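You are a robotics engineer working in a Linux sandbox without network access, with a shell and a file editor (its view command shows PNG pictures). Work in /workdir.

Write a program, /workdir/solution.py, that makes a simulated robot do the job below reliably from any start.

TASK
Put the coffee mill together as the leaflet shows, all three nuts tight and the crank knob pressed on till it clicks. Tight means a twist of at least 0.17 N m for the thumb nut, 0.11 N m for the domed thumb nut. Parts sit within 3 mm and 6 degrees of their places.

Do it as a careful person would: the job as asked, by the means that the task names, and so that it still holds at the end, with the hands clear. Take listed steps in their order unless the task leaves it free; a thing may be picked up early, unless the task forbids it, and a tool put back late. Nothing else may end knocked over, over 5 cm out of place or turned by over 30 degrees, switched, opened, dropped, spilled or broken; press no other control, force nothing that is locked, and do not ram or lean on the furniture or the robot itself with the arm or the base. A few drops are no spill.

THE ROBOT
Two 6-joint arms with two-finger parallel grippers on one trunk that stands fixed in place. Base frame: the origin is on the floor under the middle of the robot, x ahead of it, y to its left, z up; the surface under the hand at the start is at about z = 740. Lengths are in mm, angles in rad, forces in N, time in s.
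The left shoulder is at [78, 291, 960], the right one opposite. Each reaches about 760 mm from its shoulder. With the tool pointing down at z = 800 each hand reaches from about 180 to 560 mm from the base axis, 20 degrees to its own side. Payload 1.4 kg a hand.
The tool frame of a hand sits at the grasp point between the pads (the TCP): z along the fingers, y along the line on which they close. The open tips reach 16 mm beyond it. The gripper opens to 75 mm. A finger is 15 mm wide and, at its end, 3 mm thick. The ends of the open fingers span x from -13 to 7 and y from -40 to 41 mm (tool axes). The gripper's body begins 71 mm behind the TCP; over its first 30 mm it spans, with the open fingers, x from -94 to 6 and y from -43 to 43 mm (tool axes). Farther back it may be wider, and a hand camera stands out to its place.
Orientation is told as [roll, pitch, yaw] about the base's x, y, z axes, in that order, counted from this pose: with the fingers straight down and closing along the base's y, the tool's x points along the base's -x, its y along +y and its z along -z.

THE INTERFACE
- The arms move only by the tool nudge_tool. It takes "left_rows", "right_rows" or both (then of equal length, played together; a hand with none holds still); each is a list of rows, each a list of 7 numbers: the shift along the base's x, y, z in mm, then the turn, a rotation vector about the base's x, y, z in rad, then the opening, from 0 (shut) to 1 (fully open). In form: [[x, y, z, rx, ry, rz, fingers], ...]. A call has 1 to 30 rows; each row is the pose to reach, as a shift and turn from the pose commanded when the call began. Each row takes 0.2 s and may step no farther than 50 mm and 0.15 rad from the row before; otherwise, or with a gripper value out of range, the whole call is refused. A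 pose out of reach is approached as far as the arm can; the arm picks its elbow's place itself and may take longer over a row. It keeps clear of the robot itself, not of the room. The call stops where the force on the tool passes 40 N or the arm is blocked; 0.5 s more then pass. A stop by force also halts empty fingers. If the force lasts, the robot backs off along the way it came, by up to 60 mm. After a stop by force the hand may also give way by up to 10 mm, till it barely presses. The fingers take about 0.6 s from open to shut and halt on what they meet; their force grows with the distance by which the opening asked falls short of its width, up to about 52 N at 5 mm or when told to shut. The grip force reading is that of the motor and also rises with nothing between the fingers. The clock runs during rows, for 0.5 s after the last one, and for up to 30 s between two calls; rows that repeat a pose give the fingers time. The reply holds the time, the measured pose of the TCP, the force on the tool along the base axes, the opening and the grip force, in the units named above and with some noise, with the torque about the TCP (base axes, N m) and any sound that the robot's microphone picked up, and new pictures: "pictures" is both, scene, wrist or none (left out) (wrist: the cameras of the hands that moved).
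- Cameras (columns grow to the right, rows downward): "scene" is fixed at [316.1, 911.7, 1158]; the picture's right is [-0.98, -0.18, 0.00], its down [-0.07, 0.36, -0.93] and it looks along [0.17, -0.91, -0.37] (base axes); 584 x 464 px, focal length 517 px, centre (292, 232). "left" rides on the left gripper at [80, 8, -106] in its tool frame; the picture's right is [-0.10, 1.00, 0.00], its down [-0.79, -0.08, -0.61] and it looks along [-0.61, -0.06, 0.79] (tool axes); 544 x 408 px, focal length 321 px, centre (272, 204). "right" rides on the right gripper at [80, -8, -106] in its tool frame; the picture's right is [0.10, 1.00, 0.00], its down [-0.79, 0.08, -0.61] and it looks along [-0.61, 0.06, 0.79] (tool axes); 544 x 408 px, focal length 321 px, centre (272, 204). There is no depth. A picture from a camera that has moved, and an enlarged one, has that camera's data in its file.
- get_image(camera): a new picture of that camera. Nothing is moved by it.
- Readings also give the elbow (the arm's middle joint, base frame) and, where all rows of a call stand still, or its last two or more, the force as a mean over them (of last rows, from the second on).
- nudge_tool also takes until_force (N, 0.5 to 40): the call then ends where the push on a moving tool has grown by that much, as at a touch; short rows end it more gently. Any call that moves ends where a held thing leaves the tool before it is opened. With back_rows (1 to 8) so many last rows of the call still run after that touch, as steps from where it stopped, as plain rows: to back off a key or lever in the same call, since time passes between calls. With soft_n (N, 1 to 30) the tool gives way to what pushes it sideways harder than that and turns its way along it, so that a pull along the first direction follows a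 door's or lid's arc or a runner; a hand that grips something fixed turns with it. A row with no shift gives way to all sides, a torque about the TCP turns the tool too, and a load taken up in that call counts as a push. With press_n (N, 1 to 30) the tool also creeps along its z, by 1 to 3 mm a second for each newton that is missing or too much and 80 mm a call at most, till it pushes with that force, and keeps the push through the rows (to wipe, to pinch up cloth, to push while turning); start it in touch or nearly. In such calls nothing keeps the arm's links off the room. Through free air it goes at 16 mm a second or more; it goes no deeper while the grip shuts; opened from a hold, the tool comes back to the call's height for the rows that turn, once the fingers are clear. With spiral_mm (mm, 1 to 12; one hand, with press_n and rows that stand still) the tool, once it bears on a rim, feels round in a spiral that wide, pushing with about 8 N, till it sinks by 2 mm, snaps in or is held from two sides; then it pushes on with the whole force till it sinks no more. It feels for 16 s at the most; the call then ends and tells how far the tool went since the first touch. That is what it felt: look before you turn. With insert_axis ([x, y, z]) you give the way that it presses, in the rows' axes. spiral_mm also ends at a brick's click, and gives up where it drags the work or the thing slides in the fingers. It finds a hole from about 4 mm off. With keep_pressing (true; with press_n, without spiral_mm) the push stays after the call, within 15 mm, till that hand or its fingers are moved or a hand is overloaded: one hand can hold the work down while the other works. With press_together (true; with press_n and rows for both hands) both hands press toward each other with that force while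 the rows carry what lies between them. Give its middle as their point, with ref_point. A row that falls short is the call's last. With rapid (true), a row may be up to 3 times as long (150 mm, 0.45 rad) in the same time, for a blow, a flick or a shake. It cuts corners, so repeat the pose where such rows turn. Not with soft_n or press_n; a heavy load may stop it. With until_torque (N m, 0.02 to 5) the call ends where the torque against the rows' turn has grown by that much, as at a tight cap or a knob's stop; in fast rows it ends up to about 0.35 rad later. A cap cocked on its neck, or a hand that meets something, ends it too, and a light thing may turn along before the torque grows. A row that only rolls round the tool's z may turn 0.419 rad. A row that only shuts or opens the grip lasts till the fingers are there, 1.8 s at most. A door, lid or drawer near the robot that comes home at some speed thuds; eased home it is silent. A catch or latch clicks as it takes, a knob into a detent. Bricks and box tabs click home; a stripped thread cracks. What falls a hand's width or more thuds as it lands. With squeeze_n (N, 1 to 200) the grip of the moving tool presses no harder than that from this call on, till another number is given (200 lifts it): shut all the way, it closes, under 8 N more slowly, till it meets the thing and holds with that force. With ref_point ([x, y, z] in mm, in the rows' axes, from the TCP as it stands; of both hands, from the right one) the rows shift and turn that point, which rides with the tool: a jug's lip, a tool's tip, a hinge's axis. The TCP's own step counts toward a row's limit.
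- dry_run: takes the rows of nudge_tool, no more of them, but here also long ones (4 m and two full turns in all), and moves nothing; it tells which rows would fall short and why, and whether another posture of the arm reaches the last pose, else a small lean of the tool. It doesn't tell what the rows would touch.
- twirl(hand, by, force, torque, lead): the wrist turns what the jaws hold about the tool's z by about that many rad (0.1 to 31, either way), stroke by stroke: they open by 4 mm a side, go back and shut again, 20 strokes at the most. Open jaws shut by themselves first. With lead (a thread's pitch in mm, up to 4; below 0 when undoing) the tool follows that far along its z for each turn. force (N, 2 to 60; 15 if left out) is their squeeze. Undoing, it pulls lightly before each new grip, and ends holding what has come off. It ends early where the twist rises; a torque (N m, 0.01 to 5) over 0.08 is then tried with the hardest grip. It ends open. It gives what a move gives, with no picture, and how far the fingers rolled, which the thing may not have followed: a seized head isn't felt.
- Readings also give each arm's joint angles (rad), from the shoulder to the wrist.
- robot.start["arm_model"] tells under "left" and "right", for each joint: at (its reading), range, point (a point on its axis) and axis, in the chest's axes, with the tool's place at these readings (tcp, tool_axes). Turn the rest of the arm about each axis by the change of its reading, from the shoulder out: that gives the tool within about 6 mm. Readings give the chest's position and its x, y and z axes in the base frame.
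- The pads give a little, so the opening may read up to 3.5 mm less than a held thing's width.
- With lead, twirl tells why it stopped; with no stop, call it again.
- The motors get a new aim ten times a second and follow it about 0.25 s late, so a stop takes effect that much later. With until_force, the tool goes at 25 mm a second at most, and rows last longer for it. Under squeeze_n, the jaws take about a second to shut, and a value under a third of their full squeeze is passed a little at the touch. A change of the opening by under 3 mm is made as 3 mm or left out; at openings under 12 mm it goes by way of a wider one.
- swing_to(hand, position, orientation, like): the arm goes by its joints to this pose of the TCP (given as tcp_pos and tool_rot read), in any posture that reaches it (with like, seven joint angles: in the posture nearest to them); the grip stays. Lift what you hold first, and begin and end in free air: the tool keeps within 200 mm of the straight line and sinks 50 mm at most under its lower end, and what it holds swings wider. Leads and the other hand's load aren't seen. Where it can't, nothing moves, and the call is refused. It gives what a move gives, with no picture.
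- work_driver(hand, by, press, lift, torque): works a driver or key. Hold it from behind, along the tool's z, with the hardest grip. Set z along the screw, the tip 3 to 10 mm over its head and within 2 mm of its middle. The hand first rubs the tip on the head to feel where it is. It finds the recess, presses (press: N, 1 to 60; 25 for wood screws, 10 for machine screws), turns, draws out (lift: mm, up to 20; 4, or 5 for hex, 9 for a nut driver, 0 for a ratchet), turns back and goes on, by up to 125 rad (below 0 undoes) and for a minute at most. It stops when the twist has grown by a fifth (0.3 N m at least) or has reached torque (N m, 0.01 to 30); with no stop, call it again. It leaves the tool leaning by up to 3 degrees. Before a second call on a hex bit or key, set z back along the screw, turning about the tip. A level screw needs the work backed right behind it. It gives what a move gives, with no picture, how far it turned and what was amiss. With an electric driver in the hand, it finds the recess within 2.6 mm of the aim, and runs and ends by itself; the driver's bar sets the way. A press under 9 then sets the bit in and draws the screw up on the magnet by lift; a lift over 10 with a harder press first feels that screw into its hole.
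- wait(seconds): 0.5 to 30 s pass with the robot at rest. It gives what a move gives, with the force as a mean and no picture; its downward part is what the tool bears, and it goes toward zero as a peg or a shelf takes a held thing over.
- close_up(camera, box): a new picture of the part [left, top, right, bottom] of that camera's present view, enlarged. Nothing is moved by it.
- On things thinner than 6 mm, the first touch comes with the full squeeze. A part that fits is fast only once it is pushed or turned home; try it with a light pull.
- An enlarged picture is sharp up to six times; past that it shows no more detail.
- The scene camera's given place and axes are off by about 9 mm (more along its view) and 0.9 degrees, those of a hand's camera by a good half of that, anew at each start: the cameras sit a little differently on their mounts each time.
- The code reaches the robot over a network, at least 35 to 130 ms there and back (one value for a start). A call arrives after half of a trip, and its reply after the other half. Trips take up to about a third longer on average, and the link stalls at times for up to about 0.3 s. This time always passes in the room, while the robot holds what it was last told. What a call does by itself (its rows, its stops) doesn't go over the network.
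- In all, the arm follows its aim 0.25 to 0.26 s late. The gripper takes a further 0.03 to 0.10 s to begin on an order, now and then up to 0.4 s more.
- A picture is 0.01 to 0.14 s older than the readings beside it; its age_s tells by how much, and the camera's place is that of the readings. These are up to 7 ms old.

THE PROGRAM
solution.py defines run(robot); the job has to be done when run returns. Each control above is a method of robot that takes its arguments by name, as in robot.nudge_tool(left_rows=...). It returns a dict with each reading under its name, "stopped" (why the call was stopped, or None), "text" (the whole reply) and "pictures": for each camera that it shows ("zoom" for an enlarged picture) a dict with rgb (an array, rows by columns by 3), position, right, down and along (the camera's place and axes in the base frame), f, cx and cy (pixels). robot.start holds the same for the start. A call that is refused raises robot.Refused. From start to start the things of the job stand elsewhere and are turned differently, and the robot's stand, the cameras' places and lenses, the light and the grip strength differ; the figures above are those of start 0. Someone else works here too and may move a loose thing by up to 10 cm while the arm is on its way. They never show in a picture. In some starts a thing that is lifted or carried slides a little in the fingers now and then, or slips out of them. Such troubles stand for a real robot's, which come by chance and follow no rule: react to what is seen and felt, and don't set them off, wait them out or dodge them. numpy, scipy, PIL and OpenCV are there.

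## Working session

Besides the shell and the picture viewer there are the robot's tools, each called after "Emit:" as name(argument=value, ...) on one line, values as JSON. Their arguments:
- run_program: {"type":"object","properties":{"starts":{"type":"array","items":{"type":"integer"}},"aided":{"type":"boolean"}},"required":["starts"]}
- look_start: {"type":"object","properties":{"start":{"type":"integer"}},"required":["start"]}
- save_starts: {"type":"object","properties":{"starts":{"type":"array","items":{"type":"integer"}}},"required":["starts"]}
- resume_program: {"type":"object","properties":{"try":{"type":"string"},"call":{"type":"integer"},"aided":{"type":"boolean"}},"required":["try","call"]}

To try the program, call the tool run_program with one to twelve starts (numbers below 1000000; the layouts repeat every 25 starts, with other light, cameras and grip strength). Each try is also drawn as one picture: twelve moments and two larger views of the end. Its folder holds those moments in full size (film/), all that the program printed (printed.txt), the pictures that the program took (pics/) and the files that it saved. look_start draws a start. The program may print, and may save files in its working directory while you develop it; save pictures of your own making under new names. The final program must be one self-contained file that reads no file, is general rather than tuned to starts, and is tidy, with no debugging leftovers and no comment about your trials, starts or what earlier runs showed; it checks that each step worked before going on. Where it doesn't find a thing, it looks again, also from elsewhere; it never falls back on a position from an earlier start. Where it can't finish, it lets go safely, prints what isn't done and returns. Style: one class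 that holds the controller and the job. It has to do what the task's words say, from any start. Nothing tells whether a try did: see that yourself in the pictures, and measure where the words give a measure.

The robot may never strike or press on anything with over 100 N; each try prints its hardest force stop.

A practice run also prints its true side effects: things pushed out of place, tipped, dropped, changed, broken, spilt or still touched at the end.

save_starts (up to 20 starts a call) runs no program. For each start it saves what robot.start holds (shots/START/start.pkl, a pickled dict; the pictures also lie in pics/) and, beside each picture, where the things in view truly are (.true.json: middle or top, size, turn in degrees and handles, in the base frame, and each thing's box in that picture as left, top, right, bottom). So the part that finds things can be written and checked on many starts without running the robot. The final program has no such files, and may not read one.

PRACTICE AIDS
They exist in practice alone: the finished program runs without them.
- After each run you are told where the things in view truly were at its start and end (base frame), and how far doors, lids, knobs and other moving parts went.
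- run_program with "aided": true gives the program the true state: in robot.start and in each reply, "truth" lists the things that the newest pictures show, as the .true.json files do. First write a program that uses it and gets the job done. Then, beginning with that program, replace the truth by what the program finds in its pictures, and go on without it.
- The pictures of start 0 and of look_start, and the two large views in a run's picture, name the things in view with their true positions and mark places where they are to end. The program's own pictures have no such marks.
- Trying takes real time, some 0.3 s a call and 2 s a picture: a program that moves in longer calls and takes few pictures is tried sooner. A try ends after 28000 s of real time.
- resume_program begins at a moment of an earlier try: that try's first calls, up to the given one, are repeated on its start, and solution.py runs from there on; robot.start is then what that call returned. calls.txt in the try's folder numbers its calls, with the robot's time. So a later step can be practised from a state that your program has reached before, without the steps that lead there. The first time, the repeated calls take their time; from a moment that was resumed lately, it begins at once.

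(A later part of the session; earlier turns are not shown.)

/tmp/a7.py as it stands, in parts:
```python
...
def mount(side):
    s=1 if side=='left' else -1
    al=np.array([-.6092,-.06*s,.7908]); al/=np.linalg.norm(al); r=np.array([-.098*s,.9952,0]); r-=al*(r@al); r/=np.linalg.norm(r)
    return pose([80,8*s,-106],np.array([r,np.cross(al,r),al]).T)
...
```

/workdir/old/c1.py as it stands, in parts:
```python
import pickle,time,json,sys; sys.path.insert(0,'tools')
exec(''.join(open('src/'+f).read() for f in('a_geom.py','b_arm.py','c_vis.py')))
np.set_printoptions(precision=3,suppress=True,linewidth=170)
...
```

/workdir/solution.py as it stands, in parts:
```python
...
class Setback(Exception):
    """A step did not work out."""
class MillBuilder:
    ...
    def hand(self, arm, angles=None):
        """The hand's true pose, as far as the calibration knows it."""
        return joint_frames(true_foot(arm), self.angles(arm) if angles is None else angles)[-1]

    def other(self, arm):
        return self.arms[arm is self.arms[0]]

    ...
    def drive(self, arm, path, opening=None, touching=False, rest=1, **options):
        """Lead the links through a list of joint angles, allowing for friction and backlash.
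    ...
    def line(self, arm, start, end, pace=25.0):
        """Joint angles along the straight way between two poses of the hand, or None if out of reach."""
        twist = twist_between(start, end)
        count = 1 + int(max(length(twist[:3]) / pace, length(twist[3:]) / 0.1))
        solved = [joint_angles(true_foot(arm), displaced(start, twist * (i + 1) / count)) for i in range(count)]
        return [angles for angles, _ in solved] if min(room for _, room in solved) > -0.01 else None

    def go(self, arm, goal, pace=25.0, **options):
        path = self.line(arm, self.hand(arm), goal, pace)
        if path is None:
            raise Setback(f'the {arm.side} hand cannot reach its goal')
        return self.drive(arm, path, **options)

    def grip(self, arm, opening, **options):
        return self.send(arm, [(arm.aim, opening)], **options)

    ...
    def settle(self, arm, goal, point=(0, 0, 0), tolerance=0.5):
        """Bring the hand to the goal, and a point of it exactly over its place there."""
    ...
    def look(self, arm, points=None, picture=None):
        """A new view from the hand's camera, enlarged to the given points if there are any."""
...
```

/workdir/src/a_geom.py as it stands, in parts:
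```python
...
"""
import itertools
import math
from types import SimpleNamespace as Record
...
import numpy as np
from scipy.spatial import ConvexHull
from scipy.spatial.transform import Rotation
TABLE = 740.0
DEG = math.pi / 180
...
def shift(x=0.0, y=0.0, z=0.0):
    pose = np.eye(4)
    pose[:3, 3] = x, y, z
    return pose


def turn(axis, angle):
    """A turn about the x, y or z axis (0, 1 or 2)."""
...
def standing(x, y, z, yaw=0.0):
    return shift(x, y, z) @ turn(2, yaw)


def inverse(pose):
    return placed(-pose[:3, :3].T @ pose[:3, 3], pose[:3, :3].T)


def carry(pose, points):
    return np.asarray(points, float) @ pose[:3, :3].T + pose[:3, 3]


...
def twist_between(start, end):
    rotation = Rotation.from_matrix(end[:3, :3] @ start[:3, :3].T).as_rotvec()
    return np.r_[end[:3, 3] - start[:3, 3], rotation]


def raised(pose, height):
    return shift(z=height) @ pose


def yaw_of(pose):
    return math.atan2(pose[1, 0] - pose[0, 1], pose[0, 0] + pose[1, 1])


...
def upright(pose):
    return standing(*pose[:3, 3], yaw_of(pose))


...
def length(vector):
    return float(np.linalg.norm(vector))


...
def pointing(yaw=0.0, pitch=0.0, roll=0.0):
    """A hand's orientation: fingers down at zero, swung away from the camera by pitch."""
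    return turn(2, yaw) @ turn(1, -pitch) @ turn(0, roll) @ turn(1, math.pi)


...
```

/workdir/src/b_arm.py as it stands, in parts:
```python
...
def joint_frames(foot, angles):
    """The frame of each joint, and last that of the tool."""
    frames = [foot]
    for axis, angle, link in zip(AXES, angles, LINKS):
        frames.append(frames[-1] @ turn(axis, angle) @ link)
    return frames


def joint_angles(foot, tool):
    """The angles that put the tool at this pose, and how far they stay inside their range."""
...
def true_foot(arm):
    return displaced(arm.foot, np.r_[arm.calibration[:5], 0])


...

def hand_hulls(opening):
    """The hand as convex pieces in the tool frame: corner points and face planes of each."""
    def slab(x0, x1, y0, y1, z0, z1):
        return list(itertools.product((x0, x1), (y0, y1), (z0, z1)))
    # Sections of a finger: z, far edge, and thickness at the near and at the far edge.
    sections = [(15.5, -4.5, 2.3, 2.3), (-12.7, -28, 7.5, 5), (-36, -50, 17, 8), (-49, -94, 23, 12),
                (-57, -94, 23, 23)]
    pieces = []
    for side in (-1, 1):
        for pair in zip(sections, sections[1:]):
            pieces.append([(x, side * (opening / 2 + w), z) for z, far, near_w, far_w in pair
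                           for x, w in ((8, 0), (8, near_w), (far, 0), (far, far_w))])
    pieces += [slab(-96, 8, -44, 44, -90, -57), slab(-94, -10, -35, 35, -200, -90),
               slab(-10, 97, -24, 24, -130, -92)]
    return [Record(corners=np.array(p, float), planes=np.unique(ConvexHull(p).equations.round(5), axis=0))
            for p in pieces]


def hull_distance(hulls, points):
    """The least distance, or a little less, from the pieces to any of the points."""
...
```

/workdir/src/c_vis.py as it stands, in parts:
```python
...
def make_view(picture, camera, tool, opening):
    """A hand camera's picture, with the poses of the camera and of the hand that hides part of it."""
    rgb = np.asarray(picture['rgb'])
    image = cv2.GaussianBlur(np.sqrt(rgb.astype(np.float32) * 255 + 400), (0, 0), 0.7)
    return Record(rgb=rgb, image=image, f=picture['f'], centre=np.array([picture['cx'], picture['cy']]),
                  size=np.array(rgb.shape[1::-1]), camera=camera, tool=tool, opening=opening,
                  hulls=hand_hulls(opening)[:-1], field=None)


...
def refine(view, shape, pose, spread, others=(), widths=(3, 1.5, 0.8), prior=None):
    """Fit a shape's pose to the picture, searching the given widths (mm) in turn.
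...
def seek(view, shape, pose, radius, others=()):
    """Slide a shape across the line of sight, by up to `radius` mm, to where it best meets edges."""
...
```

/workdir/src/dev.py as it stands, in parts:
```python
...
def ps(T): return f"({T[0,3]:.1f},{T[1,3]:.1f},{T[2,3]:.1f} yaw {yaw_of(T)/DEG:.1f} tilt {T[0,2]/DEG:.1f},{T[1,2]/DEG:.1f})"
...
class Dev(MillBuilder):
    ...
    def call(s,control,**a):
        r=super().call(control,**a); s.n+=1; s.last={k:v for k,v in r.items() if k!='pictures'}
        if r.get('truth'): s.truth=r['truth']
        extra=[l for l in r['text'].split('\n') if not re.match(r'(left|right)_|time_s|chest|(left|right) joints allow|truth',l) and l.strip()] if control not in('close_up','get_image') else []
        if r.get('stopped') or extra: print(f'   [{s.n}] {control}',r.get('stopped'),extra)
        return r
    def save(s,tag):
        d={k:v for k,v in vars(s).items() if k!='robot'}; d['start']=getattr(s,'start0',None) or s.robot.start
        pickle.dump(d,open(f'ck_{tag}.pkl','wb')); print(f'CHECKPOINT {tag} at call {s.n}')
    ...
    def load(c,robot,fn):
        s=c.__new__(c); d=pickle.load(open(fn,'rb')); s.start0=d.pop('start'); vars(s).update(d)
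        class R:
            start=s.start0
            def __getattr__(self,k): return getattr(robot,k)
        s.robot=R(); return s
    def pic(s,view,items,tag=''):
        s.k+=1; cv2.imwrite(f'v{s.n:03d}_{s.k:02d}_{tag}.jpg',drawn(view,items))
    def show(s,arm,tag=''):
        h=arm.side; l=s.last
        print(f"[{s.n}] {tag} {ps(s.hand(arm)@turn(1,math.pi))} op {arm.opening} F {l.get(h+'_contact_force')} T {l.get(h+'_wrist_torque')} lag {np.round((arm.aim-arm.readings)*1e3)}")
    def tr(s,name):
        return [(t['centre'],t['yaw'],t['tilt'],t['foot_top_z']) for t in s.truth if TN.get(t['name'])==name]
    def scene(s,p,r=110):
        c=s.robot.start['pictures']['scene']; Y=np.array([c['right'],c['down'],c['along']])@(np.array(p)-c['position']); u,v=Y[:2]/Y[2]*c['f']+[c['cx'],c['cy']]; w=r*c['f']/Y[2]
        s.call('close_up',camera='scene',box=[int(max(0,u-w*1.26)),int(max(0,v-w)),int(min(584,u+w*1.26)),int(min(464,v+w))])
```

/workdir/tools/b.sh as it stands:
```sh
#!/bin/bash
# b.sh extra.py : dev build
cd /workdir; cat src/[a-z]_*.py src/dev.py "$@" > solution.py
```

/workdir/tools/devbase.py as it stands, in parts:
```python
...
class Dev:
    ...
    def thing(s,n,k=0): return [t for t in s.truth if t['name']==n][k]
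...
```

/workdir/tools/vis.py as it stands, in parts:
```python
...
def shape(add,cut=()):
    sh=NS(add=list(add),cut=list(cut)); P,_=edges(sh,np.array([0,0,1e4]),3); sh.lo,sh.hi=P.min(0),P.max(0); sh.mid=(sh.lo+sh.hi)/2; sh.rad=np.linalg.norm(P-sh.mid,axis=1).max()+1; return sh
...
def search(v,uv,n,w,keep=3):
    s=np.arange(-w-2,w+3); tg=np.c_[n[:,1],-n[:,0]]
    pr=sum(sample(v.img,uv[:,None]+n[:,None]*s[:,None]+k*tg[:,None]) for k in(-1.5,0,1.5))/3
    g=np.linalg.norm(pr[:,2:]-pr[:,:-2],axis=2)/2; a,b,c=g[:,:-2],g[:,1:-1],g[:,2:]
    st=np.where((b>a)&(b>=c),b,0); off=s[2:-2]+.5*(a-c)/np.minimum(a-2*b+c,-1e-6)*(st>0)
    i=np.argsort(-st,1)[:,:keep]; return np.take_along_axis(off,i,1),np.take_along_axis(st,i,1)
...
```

```bash
cd /workdir; cat > old/c2.py <<'E'
import pickle,time,json,sys,re; sys.path.insert(0,'tools')
exec(''.join(open('src/'+f).read() for f in('a_geom.py','b_arm.py','c_vis.py')))
from scipy.optimize import minimize
np.set_printoptions(precision=1,suppress=True,linewidth=170)
D=pickle.load(open('runs/012_start12/dry.pkl','rb'))
import collections
print(collections.Counter(re.sub(r'[\d.]+','',t.split('(row')[1].split(';')[0]) if 'short' in t else 'ok' for *_,t in D))
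D=[d for d in D if 'body' in d[3] or 'every' in d[3]]
bad=np.array([bool(re.search(r'short: row [\d, ]*4 \(',d[3])) for d in D]); print(len(D),bad.sum())
Ts=np.array([d[1] for d in D]); sg=np.array([1 if d[0]=='left' else -1 for d in D])
def sd(P,x1,z0,z1):
    a=P[...,0]-x1; b=np.maximum(P[...,2]-z1,z0-P[...,2]); return np.where((a>0)&(b>0),np.hypot(a,b),np.maximum(a,b))
def clear(x1,z0,z1):
    out={}
    H=hand_hulls(37.5)
    for name,pts in(('cam',np.array([[80,8,-106.]])),('tip',np.array([[0,0,0.]])),('fing',np.concatenate([h.corners for h in H[:8]])),('body',H[8].corners),('motor',np.array([[-44,0,z] for z in(-100,-130,-166,-200)]))):
        P=np.einsum('nij,nkj->nki',Ts[:,:3,:3],pts[None]*np.c_[sg*0+1,sg,sg*0+1][:,None])+Ts[:,None,:3,3]; out[name]=sd(P,x1,z0,z1).min(1)
    return out
best=[]
for x1 in(110,120,130,140,150,160):
  for z0 in(0,700,760,800,830):
    for z1 in(870,880,893,905):
        c=clear(x1,z0,z1); thr={k:v[~bad].min() for k,v in c.items()}
        pred=np.any([c[k]<thr[k] for k in c],0); best.append(((bad&~pred).sum(),x1,z0,z1,{k:round(v) for k,v in thr.items()}))
best.sort(key=lambda b:b[0])
for b in best[:8]: print(b)
_,x1,z0,z1,thr=best[0]; c=clear(x1,z0,z1); pred=np.any([c[k]<thr[k] for k in c],0)
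for i in np.flatnonzero(bad&~pred): print(D[i][0],Ts[i][:3,3],round(yaw_of(Ts[i]@turn(1,math.pi))/DEG),{k:round(v[i]) for k,v in c.items()},D[i][2]/DEG,D[i][3][22:110])
E
python3 old/c2.py | cut -c1-260 | head -50
```

```text
Counter({'ok': 400, " : the arm would meet the robot's body": 250})
650 250
(np.int64(153), 130, 0, 870, {'cam': -5, 'tip': 11, 'fing': -10, 'body': -5, 'motor': 50})
(np.int64(153), 130, 700, 870, {'cam': -5, 'tip': 11, 'fing': -10, 'body': -5, 'motor': 50})
(np.int64(153), 130, 760, 870, {'cam': -5, 'tip': 11, 'fing': -10, 'body': -5, 'motor': 50})
(np.int64(154), 130, 800, 870, {'cam': -5, 'tip': 11, 'fing': -10, 'body': -5, 'motor': 50})
(np.int64(154), 140, 0, 880, {'cam': -15, 'tip': -1, 'fing': -20, 'body': -15, 'motor': 38})
(np.int64(154), 140, 700, 880, {'cam': -15, 'tip': -1, 'fing': -20, 'body': -15, 'motor': 38})
(np.int64(154), 140, 760, 880, {'cam': -15, 'tip': -1, 'fing': -20, 'body': -15, 'motor': 38})
(np.int64(156), 140, 800, 880, {'cam': -15, 'tip': -1, 'fing': -20, 'body': -15, 'motor': 38})
left [238.3  -5.8 757. ] -164 {'cam': 187, 'tip': 108, 'fing': 7, 'body': 4, 'motor': 66} [-66.8  34.4  25.1 -59.5  -0.  -97.6] hort: row 4 (row 4: the arm would meet the robot's body; short by 63.0 mm and 0.541 rad;
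left [153.  319.5 839.3] -65 {'cam': 60, 'tip': 23, 'fing': -5, 'body': 24, 'motor': 83} [  3.8 -38.3  71.2 -36.6  -9.3 -68. ] hort: row 3, 4 (row 3: the arm would meet the robot's body; short by 9.0 mm and 0.052 ra
left [184.7 227.9 807.4] -37 {'cam': 10, 'tip': 55, 'fing': 8, 'body': 7, 'motor': 76} [-29.2 -27.6  76.7 -68.8  -2.6  -7.2] hort: row 3, 4 (row 3: the arm would meet the robot's body; short by 22.0 mm and 0.087 r
left [199.1 455.2 757.3] 110 {'cam': 103, 'tip': 69, 'fing': 12, 'body': 9, 'motor': 73} [ 36.2   9.5  67.  -85.7  28.7  71.2] hort: row 4 (row 4: the arm would meet the robot's body; short by 31.0 mm and 0.192 rad;
left [211.8 385.7 852.5] 53 {'cam': 75, 'tip': 82, 'fing': 48, 'body': 52, 'motor': 132} [ 31.2 -14.7  56.5 -51.1   3.7  21.2] hort: row 4 (row 4: the arm would meet the robot's body; short by 5.0 mm and 0.017 rad; 
left [202.9 105.1 849.7] -128 {'cam': 156, 'tip': 73, 'fing': 35, 'body': 52, 'motor': 103} [-57.    1.1  43.5 -47.8  -9.5 -71. ] hort: row 4 (row 4: the arm would meet the robot's body; short by 9.0 mm and 0.122 rad; 
left [196.6 342.2 824.7] 30 {'cam': 61, 'tip': 67, 'fing': 39, 'body': 39, 'motor': 118} [ 20.2  -6.8  59.1 -52.3  -0.    9.8] hort: row 4 (row 4: the arm would meet the robot's body; short by 35.0 mm and 0.105 rad;
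left [155.8 224.8 868.4] -124 {'cam': 130, 'tip': 26, 'fing': 6, 'body': 55, 'motor': 98} [-57.4 -28.3  61.5 -33.2  -0.  -66.2] hort: row 4 (row 4: the arm would meet the robot's body; short by 17.0 mm and 0.262 rad;
left [239.4 322.5 764.1] -50 {'cam': 37, 'tip': 109, 'fing': 55, 'body': 42, 'motor': 97} [ 20.8   1.3  73.7 -85.8 -28.2 -68.2] hort: row 4 (row 4: the arm would meet the robot's body; short by 35.0 mm and 0.279 rad;
left [218.4 107.2 756.9] -104 {'cam': 120, 'tip': 88, 'fing': 28, 'body': 25, 'motor': 82} [-53.2  19.2  49.9 -75.5  -7.7 -50.4] hort: row 4 (row 4: the arm would meet the robot's body; short by 19.0 mm and 0.192 rad;
left [ 257.2 -137.6  822.4] -35 {'cam': 26, 'tip': 127, 'fing': 68, 'body': 52, 'motor': 117} [-70.8  33.9  13.6 -81.7  22.1  28.9] hort: row 4 (row 4: the arm would meet the robot's body; short by 41.0 mm and 0.087 rad;
left [158.9 215.6 841.1] 58 {'cam': 77, 'tip': 29, 'fing': 2, 'body': 28, 'motor': 88} [-21.  -25.2  66.8 -41.5  -0.   79.5] hort: row 4 (row 4: the arm would meet the robot's body; short by 44.0 mm and 0.262 rad;
left [212.7 142.7 793.9] -117 {'cam': 148, 'tip': 83, 'fing': 41, 'body': 40, 'motor': 101} [-26.3   7.   58.6 -65.2 -40.  -90.8] hort: row 4 (row 4: the arm would meet the robot's body; short by 8.0 mm and 0.105 rad; 
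left [181.5 192.9 854.1] 38 {'cam': 75, 'tip': 52, 'fing': 26, 'body': 40, 'motor': 115} [-36.4 -18.8  58.6 -42.5   9.6  73.9] hort: row 4 (row 4: the arm would meet the robot's body; short by 12.0 mm and 0.052 rad;
left [155.1   2.2 874.2] 23 {'cam': 56, 'tip': 25, 'fing': 12, 'body': 50, 'motor': 114} [-80.3  17.1  19.7 -29.1  29.1 105.5] hort: row 4 (row 4: the arm would meet the robot's body; short by 24.0 mm and 0.07 rad; 
left [ 155.5 -112.2  763. ] 12 {'cam': -1, 'tip': 25, 'fing': 9, 'body': 9, 'motor': 69} [-71.   47.3  -0.9 -46.4  -0.   82.7] hort: row 4 (row 4: the arm would meet the robot's body; short by 36.0 mm and 0.017 rad;
left [150.2 107.4 856. ] -42 {'cam': 16, 'tip': 20, 'fing': -8, 'body': 25, 'motor': 91} [-76.1 -32.1  72.  -74.6  21.3  27.7] hort: row 4 (row 4: the arm would meet the robot's body; short by 39.0 mm and 0.192 rad;
left [194.8 -24.6 800. ] -27 {'cam': 21, 'tip': 65, 'fing': 30, 'body': 29, 'motor': 95} [-66.   28.8  20.5 -57.1   6.2  38.3] hort: row 4 (row 4: the arm would meet the robot's body; short by 14.0 mm and 0.017 rad;
left [197.2 368.8 829. ] 78 {'cam': 78, 'tip': 67, 'fing': 26, 'body': 28, 'motor': 96} [ 37.5  -8.1  59.  -50.8  -0.   41. ] hort: row 4 (row 4: the arm would meet the robot's body; short by 18.0 mm and 0.122 rad;
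left [180.3 228.8 810.5] 80 {'cam': 55, 'tip': 50, 'fing': 8, 'body': 6, 'motor': 70} [-12.3 -18.8  71.7 -52.9  -0.   92.6] hort: row 4 (row 4: the arm would meet the robot's body; short by 39.0 mm and 0.314 rad;
left [144.2 273.7 871.8] -43 {'cam': 74, 'tip': 14, 'fing': -2, 'body': 53, 'motor': 113} [-12.  -56.3  68.4 -29.4 -10.3 -29.9] hort: row 3, 4 (row 3: the arm would meet the robot's body; short by 51.0 mm and 0.209 r
left [194.5  35.3 847. ] 52 {'cam': 83, 'tip': 65, 'fing': 34, 'body': 42, 'motor': 120} [-54.9  10.1  35.4 -45.5  -0.  106.9] hort: row 4 (row 4: the arm would meet the robot's body; short by 9.0 mm and 0.035 rad; 
left [243.2 352.5 805.5] 121 {'cam': 154, 'tip': 113, 'fing': 29, 'body': 26, 'motor': 97} [ 29.4  -3.2  61.8 -58.6  -0.   91.9] hort: row 4 (row 4: the arm would meet the robot's body; short by 10.0 mm and 0.122 rad;
left [165.7 250.8 834.5] -106 {'cam': 96, 'tip': 36, 'fing': 0, 'body': 21, 'motor': 69} [-44.4 -24.1  67.9 -43.8  -0.  -61.9] hort: row 3, 4 (row 3: the arm would meet the robot's body; short by 13.0 mm and 0.14 ra
left [144.5 123.3 799.5] 9 {'cam': 36, 'tip': 15, 'fing': 0, 'body': -1, 'motor': 65} [-52.9   4.2  56.3 -60.5  -0.   62.4] hort: row 4 (row 4: the arm would meet the robot's body; short by 37.0 mm and 0.052 rad;
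left [259.8 196.9 779.5] -39 {'cam': 39, 'tip': 130, 'fing': 76, 'body': 62, 'motor': 117} [ -24.4   -2.    73.7 -100.9   -7.1  -12.4] hort: row 4 (row 4: the arm would meet the robot's body; short by 25.0 mm and 0.175 rad;
left [190.7 209.2 835.6] 43 {'cam': 72, 'tip': 61, 'fing': 30, 'body': 34, 'motor': 114} [-20.4 -11.9  60.1 -48.2  -0.   63.5] hort: row 4 (row 4: the arm would meet the robot's body; short by 9.0 mm and 0.052 rad; 
left [ 153.  -118.5  838.8] 23 {'cam': 75, 'tip': 23, 'fing': 5, 'body': 26, 'motor': 94} [-71.6  38.9  -5.  -33.8  -0.   95. ] hort: row 4 (row 4: the arm would meet the robot's body; short by 43.0 mm and 0.052 rad;
left [246.3 225.3 862.6] -15 {'cam': 22, 'tip': 116, 'fing': 71, 'body': 71, 'motor': 131} [-25.4 -42.5  74.6 -71.7   6.4   7.7] hort: row 4 (row 4: the arm would meet the robot's body; short by 18.0 mm and 0.105 rad;
left [180.4 167.9 834.5] -87 {'cam': 89, 'tip': 50, 'fing': 14, 'body': 22, 'motor': 83} [-55.1  -2.   52.  -50.   -0.  -32. ] hort: row 4 (row 4: the arm would meet the robot's body; short by 30.0 mm and 0.332 rad;
left [188.7 298.1 918. ] 69 {'cam': 100, 'tip': 76, 'fing': 50, 'body': 94, 'motor': 166} [-21.3 -34.9  52.9 -18.   30.   89.9] hort: row 4 (row 4: the arm would meet the robot's body; short by 7.0 mm and 0.052 rad; 
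left [249.4 388.8 791.9] 122 {'cam': 158, 'tip': 119, 'fing': 34, 'body': 31, 'motor': 98} [ 37.2   5.1  57.8 -62.9  -0.   85.1] hort: row 4 (row 4: the arm would meet the robot's body; short by 12.0 mm and 0.122 rad;
left [145.   19.7 859.3] -78 {'cam': 95, 'tip': 15, 'fing': -7, 'body': 46, 'motor': 92} [-73.8  19.8  19.6 -39.4  -0.   -4.5] hort: row 4 (row 4: the arm would meet the robot's body; short by 64.0 mm and 0.314 rad;
left [197.4  70.2 837.4] -90 {'cam': 76, 'tip': 67, 'fing': 26, 'body': 24, 'motor': 99} [-48.6  -9.1  63.7 -86.7 -25.3 -34.3] hort: row 4 (row 4: the arm would meet the robot's body; short by 20.0 mm and 0.175 rad;
left [159.6  79.9 865.1] -165 {'cam': 157, 'tip': 30, 'fing': 13, 'body': 66, 'motor': 112} [ -55.5    5.3   36.6  -31.1  -28.1 -112.2] hort: row 4 (row 4: the arm would meet the robot's body; short by 42.0 mm and 0.471 rad;
left [136.  334.9 884.3] 158 {'cam': 143, 'tip': 16, 'fing': -1, 'body': 71, 'motor': 114} [ 55.6 -52.7  65.4 -12.8  -0.  102.5] hort: row 3, 4 (row 3: the arm would meet the robot's body; short by 15.0 mm and 0.192 r
left [278.4   0.7 819.1] 3 {'cam': 19, 'tip': 148, 'fing': 104, 'body': 83, 'motor': 125} [-64.4  21.8  31.4 -71.2  36.3  61.1] hort: row 4 (row 4: the arm would meet the robot's body; short by 34.0 mm and 0.105 rad;
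left [ 152.4 -196.6  819.5] -22 {'cam': 22, 'tip': 22, 'fing': -10, 'body': 0, 'motor': 65} [-81.   54.7 -29.8 -35.7  17.   57.1] hort: row 4 (row 4: the arm would meet the robot's body; short by 56.0 mm and 0.052 rad;
left [285.2 231.  766.7] 17 {'cam': 47, 'tip': 155, 'fing': 117, 'body': 105, 'motor': 156} [-19.3   9.7  61.  -86.9  11.8  35.1] hort: row 4 (row 4: the arm would meet the robot's body; short by 14.0 mm and 0.035 rad;
left [185.1   0.8 832.5] -31 {'cam': 53, 'tip': 55, 'fing': 21, 'body': 24, 'motor': 103} [-65.9  19.9  25.2 -53.4   5.6  34.1] hort: row 4 (row 4: the arm would meet the robot's body; short by 15.0 mm and 0.035 rad;Traceback (most recent call last):
  File "/workdir/old/c2.py", line 28, in <module>
    for i in np.flatnonzero(bad&~pred): print(D[i][0],Ts[i][:3,3],round(yaw_of(Ts[i]@turn(1,math.pi))/DEG),{k:round(v[i]) for k,v in c.items()},D[i][2]/DEG,D[i][3][22:110])
                                        ~~~~~^^^^^^^^^^^^^^^^^^^^^^^^^^^^^^^^^^^^^^^^^^^^^^^^^^^^^^^^^^^^^^^^^^^^^^^^^^^^^^^^^^^^^^^^^^^^^^^^^^^^^^^^^^^^^^^^^^^^^^^^^^^^^^^
BrokenPipeError: [Errno 32] Broken pipe
```

```bash
cd /workdir; cat > old/c2.py <<'E'
import pickle,time,json,sys,re; sys.path.insert(0,'tools')
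exec(''.join(open('src/'+f).read() for f in('a_geom.py','b_arm.py','c_vis.py')))
from scipy.optimize import minimize
np.set_printoptions(precision=1,suppress=True,linewidth=170)
D=pickle.load(open('runs/012_start12/dry.pkl','rb'))
bad=np.array([bool(re.search(r'short: row [\d, ]*4 \(',d[3])) for d in D])
Ts=np.array([d[1] for d in D]); sg=np.array([1 if d[0]=='left' else -1 for d in D])
H=hand_hulls(37.5); PP={}
for name,pts in(('cam',np.array([[80,8,-106.]])),('fing',np.concatenate([h.corners for h in H[:8]])),('body',H[8].corners),('motor',np.array([[-44,0,z] for z in(-100,-130,-166,-200)]))):
    PP[name]=np.einsum('nij,nkj->nki',Ts[:,:3,:3],pts[None]*np.c_[sg*0+1,sg,sg*0+1][:,None])+Ts[:,None,:3,3]
def sd(P,x1,y1,z0,z1):
    d=np.stack([P[...,0]-x1,np.abs(P[...,1])-y1,np.maximum(P[...,2]-z1,z0-P[...,2])],-1); return np.linalg.norm(np.maximum(d,0),axis=-1)+np.minimum(d.max(-1),0)
def cl(x): return np.array([sd(P,*x[:4]).min(1)-m for P,m in zip(PP.values(),x[4:])])
def loss(x): return np.logaddexp(0,np.clip(cl(x).min(0)*np.where(bad,1,-1)/3,-50,4)).sum()
best=min((minimize(loss,x0,method='Powell') for x0 in([160,400,800,893,20,15,15,40],[150,380,700,893,30,20,20,50],[170,420,840,893,15,5,5,40])),key=lambda r:r.fun)
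x=best.x; c=cl(x); print(x,best.fun,'wrong',((c.min(0)<0)!=bad).sum(),'by',np.bincount(c.argmin(0)[bad]))
for i in np.flatnonzero((c.min(0)<0)!=bad)[:25]: print(bad[i],D[i][0],Ts[i][:3,3],round(yaw_of(Ts[i]@turn(1,math.pi))/DEG),c[:,i],PP['cam'][i,0])
E
python3 old/c2.py | cut -c1-200
```

```text
[178.  434.8 636.7 865.4  -1.4  -2.3  -9.6  57. ] 108.76108700826104 wrong 39 by [ 31 184   0  35]
False left [142.3 160.  876.5] -110 [65.6 -4.1 66.  62.6] [191.1 272.4 928.3]
True left [211.8 385.7 852.5] 53 [78.9  9.1 51.4 48.5] [146.6 313.2 943. ]
True left [202.9 105.1 849.7] -128 [119.4   3.9  48.6  33.8] [269.3 176.4 940.2]
True left [212.7 142.7 793.9] -117 [101.8   6.3  24.4   1.9] [278.4 254.5 823.7]
True left [246.3 225.3 862.6] -15 [28.3 38.5 48.4 52.2] [123.7 267.5 892.3]
True left [188.7 298.1 918. ] 69 [105.8  37.4 107.5 104.3] [136.7 187.1 969.8]
False left [193.4 435.9 806.8] 55 [15.  -6.  13.4 -2.5] [123.4 348.8 879.1]
True left [136.  334.9 884.3] 158 [129.6   5.7  85.5  61.9] [207.3 297.7 990.3]
True left [131.2 349.2 913.4] 117 [121.5  32.9 108.3  99.9] [175.3 246.6 985.6]
False left [182.5 136.7 811.5] 8 [53.5 -6.2 12.7  9.6] [102.2 133.2 917.5]
True left [139.8 297.1 913.6] 54 [140.   33.7 112.4  97.2] [  76.2  223.2 1004.1]
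True left [ 277.4 -103.2  750.9] -6 [ 5.  79.6 80.9 64.9] [181.6 -84.9 841.4]
True left [142.9 277.1 890.8] -73 [99.  10.3 85.7 77.3] [117.2 385.8 963. ]
True left [ 296.2 -147.1  807.6] -21 [ 1.3 65.8 52.8 43.1] [177.9 -94.1 837.4]
True left [165.4 267.9 890.8] 93 [132.8  12.2  92.   68.4] [162.  187.6 996.8]
True left [133.3 317.7 917.9] 119 [159.8  39.2 119.   95.4] [ 164.9  243.8 1023.9]
True left [133.9 392.7 888.7] 51 [96.8  8.2 83.6 75.2] [ 57.9 310.9 960.9]
True left [181.4 253.4 900.3] -10 [126.8  20.5  99.2  86.9] [ 87.2 278.7 990.8]
True left [222.2 272.9 827. ] -21 [14.7  2.3 16.5 20.6] [110.8 323.8 878.8]
False left [241.6 266.8 790.9] -12 [-0.9 31.1 28.4 21.6] [134.  296.9 863.2]
True left [224.4 499.2 752. ] 73 [ 5.4 42.5 36.6  1.6] [182.  384.2 803.8]
True left [295.7 511.5 761. ] 33 [ 15.  101.7  97.8  27.5] [182.8 447.6 790.7]
False left [185.8  -3.7 833.7] 11 [75.6 -2.7 34.8 28.2] [105.7 -10.7 939.7]
False left [254.  -91.7 790.6] -32 [-1.3 33.2 30.9 31.9] [164.  -25.5 862.8]
True left [199.1 279.  870. ] 64 [111.9   0.9  71.1  55.1] [156.6 210.7 976. ]
```

```bash
cd /workdir; python3 - <<'E'
s=open('old/c2.py').read()
s=s.replace("def cl(x): return np.array([sd(P,*x[:4]).min(1)-m for P,m in zip(PP.values(),x[4:])])",
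'''def cy(P,r,z1):
    d=np.stack([np.hypot(P[...,0]-60,np.abs(P[...,1])-300)-r,P[...,2]-z1],-1); return np.linalg.norm(np.maximum(d,0),axis=-1)+np.minimum(d.max(-1),0)
def cl(x): return np.array([np.minimum(sd(P,x[0],x[1],0,x[2]),cy(P,x[3],x[4])).min(1)-m for P,m in zip(PP.values(),x[5:])])''')
s=s.replace("for x0 in([160,400,800,893,20,15,15,40],[150,380,700,893,30,20,20,50],[170,420,840,893,15,5,5,40])","for x0 in([150,410,850,45,960,40,28,28,70],[140,400,840,30,1000,50,38,38,70],[160,420,860,60,930,30,18,18,60])")
s=s.replace("('fing',np.concatenate([h.corners for h in H[:8]]))","('fing',np.concatenate([h.corners for h in hand_hulls(37.5)[:8]]))")
open('old/c2.py','w').write(s)
E
python3 old/c2.py | cut -c1-200
```

```text
[159.4 429.  838.3  55.  972.7  26.4  20.2 -22.1  71. ] 63.67475085341232 wrong 29 by [ 48 185   0  17]
True left [211.8 385.7 852.5] 53 [ 6.2 12.3 91.3 67.3] [146.6 313.2 943. ]
True left [202.9 105.1 849.7] -128 [123.4   2.3  91.1  49.6] [269.3 176.4 940.2]
False left [186.1 479.4 783.9] 4 [36.4 -6.1 35.3 19.4] [ 88.6 480.4 874.4]
True left [212.7 142.7 793.9] -117 [92.6  5.9 55.5 19.4] [278.4 254.5 823.7]
True left [188.7 298.1 918. ] 69 [55.   4.2 44.3 17.5] [136.7 187.1 969.8]
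True left [249.4 388.8 791.9] 122 [113.    0.1  42.5  14.3] [285.4 317.  897.9]
False left [193.4 435.9 806.8] 55 [ -1.4 -12.8  43.7  16.3] [123.4 348.8 879.1]
False left [224.1 119.1 759.4] -61 [ 0.9 -0.6 39.1 11. ] [184.2 208.1 849.9]
False left [182.5 136.7 811.5] 8 [52.8 -8.8 53.6 28.1] [102.2 133.2 917.5]
True left [228.  472.5 757.7] 162 [132.4   9.3  50.1   1.4] [317.9 434.7 848.2]
False left [197.3 -29.6 807.5] 19 [48.7 -0.9 52.7 34.4] [119.1 -48.3 913.5]
False left [241.6 266.8 790.9] -12 [-7.3 27.2 69.1 33.8] [134.  296.9 863.2]
False left [ 132.2 -142.6  888.1] -88 [129.3  -4.7  34.7  10.6] [138.1 -62.5 994.1]
False left [192.1 195.6 833.3] 19 [52.2 -1.8 75.2 49.7] [113.8 177.7 939.3]
True left [295.7 511.5 761. ] 33 [  3.5  97.  124.9  45.4] [182.8 447.6 790.7]
False left [185.8  -3.7 833.7] 11 [74.9 -5.7 75.4 47.1] [105.7 -10.7 939.7]
False left [254.  -91.7 790.6] -32 [-1.5 29.3 70.4 46.8] [164.  -25.5 862.8]
True left [199.1 279.  870. ] 64 [50.2  3.4 63.5 33.5] [156.6 210.7 976. ]
True left [225.9 213.9 765.3] 75 [11.4  1.3 41.5  9.4] [193.  122.1 855.8]
True right [216.9  37.6 778.4] 151 [141.7   2.1  59.5  12.5] [327.6 -14.9 830.2]
False right [ 185.4 -399.3  777.3] 5 [  3.  -16.   26.2  -2.3] [  89.4 -416.5  867.8]
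False right [186.4  71.5 837.4] -12 [44.9 -7.2 72.  42.3] [ 75.7  86.2 909.6]
False right [184.9 143.9 860.8] -27 [26.2 -3.  89.9 47. ] [ 72.7 193.1 912.6]
True right [ 243.4 -315.4  793.3] 106 [102.5   1.6  41.7  19.7] [ 273.  -390.2  899.3]
False right [ 146.2 -194.6  900.4] 6 [13.3  1.2 28.7 -1.2] [  18.2 -215.   930.1]
```

```bash
cd /workdir
cat > src/e_plan.py <<'E'
    # ------------------------------------------------------------ keeping clear

    def cloud(self, *left_out):
        """Points on everything that stands about, but for the given things and those in a hand."""
        left_out = [*left_out] + [arm.held for arm in self.arms]
        return np.concatenate([carry(thing.pose, thing.shape.skin) for thing in self.things.values()
                               if not any(thing is other for other in left_out)])

    def clearance(self, arm, pose, opening, cloud):
        """How far the hand stays from the cloud, the table and the robot's own body; -1 out of reach."""
        if joint_angles(true_foot(arm), pose)[1] < 0.04:
            return -1.0
        hulls = hand_hulls(round(opening))
        corners = carry(pose, np.concatenate([hull.corners for hull in hulls[:-1]]))
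        if min(body_distance(corners) - 18, body_distance(carry(pose, arm.mount[None, :3, 3])) - 26) < 0:
            return -1.0
        above_table = min(carry(pose, hull.corners[hull.corners[:, 2] < -30])[:, 2].min(initial=1e4) for hull in hulls)
        near = cloud[(np.abs(cloud - carry(pose, (-20, 0, -90))) < 190).all(1)]
        return min(hull_distance(hulls, carry(inverse(pose), near)), above_table - TABLE)

    def load_clearance(self, arm, pose, tree):
        """How far the held thing stays from the points of the tree and from the table."""
        if arm.held is None:
            return 60.0
        skin = carry(pose @ arm.grasp, arm.held.shape.skin[::3])
        return min(tree.query(skin, distance_upper_bound=60)[0].min(), skin[:, 2].min() - TABLE,
                   body_distance(skin), 60)

    def allowed(self, arm, path):
        """Whether the robot itself sees nothing against these joint angles, one after the other."""
        start = joint_frames(arm.foot, arm.aim)[-1]
        rows = [twist_between(start, joint_frames(arm.foot, angles - arm.calibration[5:11])[-1]).tolist() + [0.5]
                for angles in path]
        return 'short' not in self.call('dry_run', **{f'{arm.side}_rows': rows})['text']

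    def routes(self, arm, start, goal):
        """Ways between two sets of joint angles, the lowest first: up, across with the shoulder raised, down."""
        def lifted(angles, height):
            pose = self.hand(arm, angles)
            for rise in np.arange(height, 0, -10):
                path = self.line(arm, pose, raised(pose, rise), 15)
                if path:
                    return [angles] + path
            return [angles]

        def between(a, b):
            return list(np.linspace(a, b, 2 + int(np.abs(b - a).max() / 0.04)))[1:]

        options = []
        for up, down in itertools.product((0, 40, 80, 130, 190), repeat=2):
            first, last = lifted(start, up), lifted(goal, down)[::-1]
            for swing in (0, 0.12, 0.25, 0.4) if up and down else (0,):
                a, b = first[-1] - swing * np.eye(6)[1], last[0] - swing * np.eye(6)[1]
                options.append((up + down + 900 * swing, first + between(first[-1], a) + between(a, b)
                                + between(b, last[0]) + last[1:]))
        return [path for _, path in sorted(options, key=lambda option: option[0])]

    def travel(self, arm, goal, opening=None, **options):
        """Move the hand, with what it holds, to the goal by a way that keeps clear of everything."""
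        opening = arm.asked if opening is None else opening
        width = arm.opening if arm.held else max(opening, arm.opening)
        partner = self.other(arm)
        hulls = hand_hulls(round(partner.opening))
        cloud = np.concatenate([self.cloud()] + [carry(self.hand(partner), hull.corners) for hull in hulls])
        tree = cKDTree(cloud)
        start, (end, _) = self.angles(arm), joint_angles(true_foot(arm), goal)
        known = {}

        def free(angles):
            key = angles.round(3).tobytes()
            if key not in known:
                pose = self.hand(arm, angles)
                known[key] = pose[:3, 3], min(self.clearance(arm, pose, width, cloud),
                                              self.load_clearance(arm, pose, tree))
            return known[key]

        def safe(angles, margin):
            position, room = free(angles)
            return room >= min(margin, *[gap - 2 + 0.15 * length(position - place)
                                         for place, gap in (free(start), free(end))])

        routes = self.routes(arm, start, end)
        for margin in (22, 12):
            for path in routes:
                if all(safe(angles, margin) for angles in path[::4] + path):
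                    return self.drive(arm, self.thinned(arm, path), opening, **options)
        raise Setback(f'no clear way for the {arm.side} hand')

    def thinned(self, arm, path):
        """As few of the path's steps as keep the hand's pace moderate."""
        kept, last = [], self.hand(arm, path[0])
        for angles in path[1:-1]:
            pose = self.hand(arm, angles)
            step = twist_between(last, pose)
            if length(step[:3]) > 22 or length(step[3:]) > 0.075:
                kept.append(angles)
                last = pose
        return kept + path[-1:]

    def park(self, arm):
        place = shift(240, 430 * arm.sign, 985) @ pointing(0.5 * arm.sign, 0.1)
        if length(self.hand(arm)[:3, 3] - place[:3, 3]) > 30:
            self.travel(arm, place)

E
python3 - <<'E'
s=open('/workdir/src/a_geom.py').read()
s=s.replace("import itertools\n","import functools\nimport itertools\n").replace("import ConvexHull","import ConvexHull, cKDTree")
open('/workdir/src/a_geom.py','w').write(s)
s=open('/workdir/src/b_arm.py').read()
s=s.replace("def hand_hulls(opening):",'''def body_distance(points):
    """The least distance from the points to the robot's platform and the feet of its arms."""
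    x, y, z = points[:, 0], np.abs(points[:, 1]), points[:, 2]
    platform = np.linalg.norm(np.maximum([x - 160, y - 430, z - 838], 0), axis=0)
    foot = np.linalg.norm(np.maximum([np.hypot(x - 60, y - 300) - 55, z - 973], 0), axis=0)
    return min(platform.min(), foot.min())


@functools.lru_cache(maxsize=None)
def hand_hulls(opening):''').replace("slab(-10, 97, -24, 24, -130, -92)]","slab(-10, 99, -24, 24, -126, -88)]")
open('/workdir/src/b_arm.py','w').write(s)
s=open('/workdir/src/c_vis.py').read()
s=s.replace("hulls=hand_hulls(opening)[:-1]","hulls=hand_hulls(round(opening))[:-1]")
open('/workdir/src/c_vis.py','w').write(s)
s=open('/workdir/src/dev.py').read()
s=s.replace("if control not in('close_up','get_image')","if control not in('close_up','get_image','dry_run')")
open('/workdir/src/dev.py','w').write(s)
E
cat > exp/ph.py <<'E'
def pinch(x,y,tip,yaw,pitch=0.0):
    back=np.interp(pitch/DEG,[0,10,30,45],[7,7,2.5,0])
    return standing(x,y,tip,yaw)@shift(-back)@pointing(0,pitch)@shift(-8,0,-15.5)
class Ph(Dev):
    def others(s,t): return [(o.shape,o.pose) for o in s.things.values() if o is not t and length(o.pose[:3,3]-t.pose[:3,3])<260]
    def locate(s,arm,t,radius=10,spread=(6,6,1.5,.01,.01,.05),margin=12):
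        sh=t.shape; pts=carry(t.pose,list(itertools.product(*zip(sh.low-margin,sh.high+margin))))
        v=s.look(arm,pts)
        if arm.held: arm.held.pose=s.part(arm)
        oth=s.others(t)
        T=seek(v,sh,t.pose,radius,oth); f=refine(v,sh,T,spread,oth,prior=t.pose)
        print(f'[{s.n}] locate',t.name,ps(f.pose),'moved',f.pose[:3,3]-t.pose[:3,3],round(f.support,2),f.count); s.pic(v,[(sh,f.pose)],t.name); t.pose=f.pose; return v
    def case(s,arm):
        c=s.things['case']; T0=c.pose; s.locate(arm,c,spread=(6,6,3,.02,.02,.03)); M=c.pose@inverse(T0)
        for t in s.things.values():
            if getattr(t,'fitted',0): t.pose=M@t.pose
    def inhand(s,arm,v=None):
        t=arm.held; sh=t.shape; hand=s.hand(arm); T=hand@arm.grasp
        v=v or s.look(arm,carry(T,list(itertools.product(*zip(sh.low-5,sh.high+5))))); hand=v.tool
        T=seek(v,sh,hand@arm.grasp,5); f=refine(v,sh,T,[4,4,2,.06,.06,.06],prior=hand@arm.grasp)
        g=inverse(hand)@f.pose; print(f'[{s.n}] inhand',t.name,twist_between(arm.grasp,g)*[1,1,1,57,57,57],'origin',g[:3,3],round(f.support,2),f.count); s.pic(v,[(sh,f.pose)],'held'); arm.grasp=g; t.pose=f.pose
    def pick(s,arm,t,G,width,squeeze=30,lift=40,extra=16,**k):
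        op=min(75,width+extra); rnd=t.anchor.round; y0=yaw_of(t.pose)
        s.travel(arm,raised(t.pose@G,45),opening=op); s.locate(arm,t,**k)
        t.pose=standing(*t.pose[:3,3],y0) if rnd else upright(t.pose)
        s.settle(arm,raised(t.pose@G,14),tolerance=1); s.go(arm,t.pose@G,pace=8); print('   at grasp',twist_between(t.pose@G,s.hand(arm))*[1,1,1,57,57,57])
        s.grip(arm,0,squeeze_n=squeeze); s.show(arm,'gripped')
        arm.held=t; arm.grasp=inverse(s.hand(arm))@t.pose
        if lift: s.go(arm,raised(s.hand(arm),lift),pace=12); s.inhand(arm)
    def hold_at(s,arm,P): return P@inverse(arm.grasp)
    def part(s,arm): return s.hand(arm)@arm.grasp
    def rel(s,arm): return ps(inverse(s.things['case'].pose)@s.part(arm))
    def release(s,arm,op,up=30):
        arm.held.pose=s.part(arm); arm.held.fitted=True; s.grip(arm,op); arm.held=None
        if up: s.go(arm,raised(s.hand(arm),up),pace=12,pictures='wrist')
    def best(s,arm,t,tip,width,pitches=(0,10,20,30),yaws=range(-170,181,10),z=None):
        cl=s.cloud(t); out=[]
        for p in pitches:
            for y in yaws:
                G=pinch(0,0,tip,y*DEG-yaw_of(t.pose),p*DEG); c=min(s.clearance(arm,raised(t.pose@G,h),width+16,cl) for h in(0,45))
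                out.append((min(c,12)+10*min(joint_angles(true_foot(arm),t.pose@G)[1],.4)-p*.2-abs(y)*.01,p,y,c,G))
        b=max(out,key=lambda o:o[0]); print('best',t.name,b[:4]); return b[4]
def G(x,y,z,yaw,pitch=0,roll=0): return shift(x,y,z)@pointing(yaw*DEG,pitch*DEG,roll*DEG)
E
cat > exp/p2.py <<'E'
def run(robot):
    s=Ph.load(robot,'/workdir/runs/010_start12/ck_cal.pkl'); L,R=s.arms; T=s.things; case=T['case']; d=T['drawer']
    for yaw in(0,180):
        Gd=pinch(0,-36.5,34,yaw*DEG,0); print(yaw,s.clearance(L,d.pose@Gd,25,s.cloud(d)),[s.clearance(L,case.pose@shift(0,y,10)@Gd,7,s.cloud(d)) for y in(-135,-60,-50,-40)])
    Gd=pinch(8,-36.5,34,180*DEG,0)
    Gd=max([pinch(0,-36.5,34,y*DEG,0) for y in(0,180)],key=lambda g:min(s.clearance(L,d.pose@g,25,s.cloud(d)),s.clearance(L,case.pose@shift(0,-135,10)@g,7,s.cloud(d))))
    s.pick(L,d,Gd,7,squeeze=200,lift=30)
    slot=lambda y,z=10.2: case.pose@shift(0,y,z)
    s.travel(L,s.hold_at(L,slot(-65-62-14,14)))
    s.case(L); s.inhand(L)
    s.settle(L,s.hold_at(L,slot(-65-62-4)),point=carry(L.grasp,(0,62,0))); print(s.rel(L))
    s.scene(case.pose[:3,3]+(-70,0,50))
    s.go(L,s.hold_at(L,slot(-58)),pace=6,touching=True,pictures='wrist'); s.show(L); print(s.rel(L),s.tr('drawer'),s.tr('case'))
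    s.release(L,16,25); print(s.tr('drawer'),s.tr('case'))
    s.save('d0')
E
tools/b.sh exp/ph.py exp/p2.py
```

```text
(no output)
```

Emit:
resume_program(try="010_start12", call=9, aided=true)

```text
start 12: the program crashed; ended at 41 s after 8 calls; force stops 0; side effects: cm drawer is still touched; picture: runs/013_start12/film.png
truly, at the start (base frame, mm): coffee mill case middle [368.0, 153.0, 794.0], turned -92.0 degrees; mill drawer middle [215.0, 182.0, 763.0], turned -20.0 degrees; grinding ring middle [497.0, 40.0, 752.0], turned 4.0 degrees; spindle middle [523.0, -52.0, 813.0], turned -96.0 degrees; hopper middle [463.0, 310.0, 760.0], turned -93.0 degrees; hopper lid middle [313.0, 361.0, 751.0], turned 85.0 degrees; bush middle [411.0, -48.0, 745.0], turned -63.0 degrees; setting wheel middle [242.0, -16.0, 744.0], turned 65.0 degrees; crank middle [210.0, 349.0, 750.0], turned 133.0 degrees; washer middle [472.0, -47.0, 774.0], turned -96.0 degrees; thumb nut middle [326.0, -104.0, 752.0], turned -32.0 degrees; thumb nut middle [484.0, 94.0, 752.0], turned 14.0 degrees; domed thumb nut middle [520.0, 195.0, 751.0], turned -66.0 degrees; crank knob middle [396.0, 8.0, 757.0], turned -94.0 degrees; bamboo peg middle [307.0, -155.0, 790.0], turned -90.0 degrees; bamboo peg middle [349.0, -155.0, 790.0], turned -90.0 degrees
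truly, at the end (base frame, mm): coffee mill case middle [368.0, 153.0, 794.0], turned -92.0 degrees; mill drawer middle [217.0, 180.0, 793.0], turned -20.0 degrees; grinding ring middle [497.0, 40.0, 752.0], turned 4.0 degrees; spindle middle [523.0, -52.0, 813.0], turned -96.0 degrees; hopper middle [463.0, 310.0, 760.0], turned -93.0 degrees; hopper lid middle [313.0, 361.0, 751.0], turned 85.0 degrees; bush middle [411.0, -48.0, 745.0], turned -63.0 degrees; crank middle [210.0, 349.0, 750.0], turned 133.0 degrees; washer middle [472.0, -47.0, 774.0], turned -96.0 degrees; thumb nut middle [326.0, -104.0, 752.0], turned -32.0 degrees; thumb nut middle [484.0, 94.0, 752.0], turned 14.0 degrees; domed thumb nut middle [520.0, 195.0, 751.0], turned -66.0 degrees; crank knob middle [396.0, 8.0, 757.0], turned -94.0 degrees; bamboo rail middle [215.0, -405.0, 751.0], turned -90.0 degrees; bamboo rail middle [273.0, -405.0, 751.0], turned -90.0 degrees; bamboo peg middle [265.0, -199.0, 790.0], turned -90.0 degrees
0 9.5 [-1.0, np.float64(11.691047037037043), np.float64(3.358864999999949), 0.0]
180 -1.0 [-1.0, np.float64(9.0), np.float64(3.358864999999949), 0.0]
[11] locate drawer (209.4,180.2,739.9 yaw -20.1 tilt -0.1,1.0) moved [-1.06 -1.05 -0.14] 0.56 972
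   at grasp [ 0.22 -0.11  0.27  0.08 -0.14 -0.08]
[15] gripped (198.0,145.4,789.4 yaw -20.2 tilt 0.0,-0.0) op 7.1 F [-1.8, -0.7, 4.1] T [0.09, -0.14, 0.04] lag [  6.  14.  14. -10.  -9.  -7.]
[17] inhand drawer [-0.3   0.45  0.18  0.9  -0.18  0.04] origin [ 1.01 37.07 49.76] 0.5 970
Traceback (most recent call last):
  File "solution.py", line 970, in run
    s.travel(L,s.hold_at(L,slot(-65-62-14,14)))
    ~~~~~~~~^^^^^^^^^^^^^^^^^^^^^^^^^^^^^^^^^^^
  File "solution.py", line 857, in travel
    raise Setback(f'no clear way for the {arm.side} hand')
<run_path>.Setback: no clear way for the left hand
```

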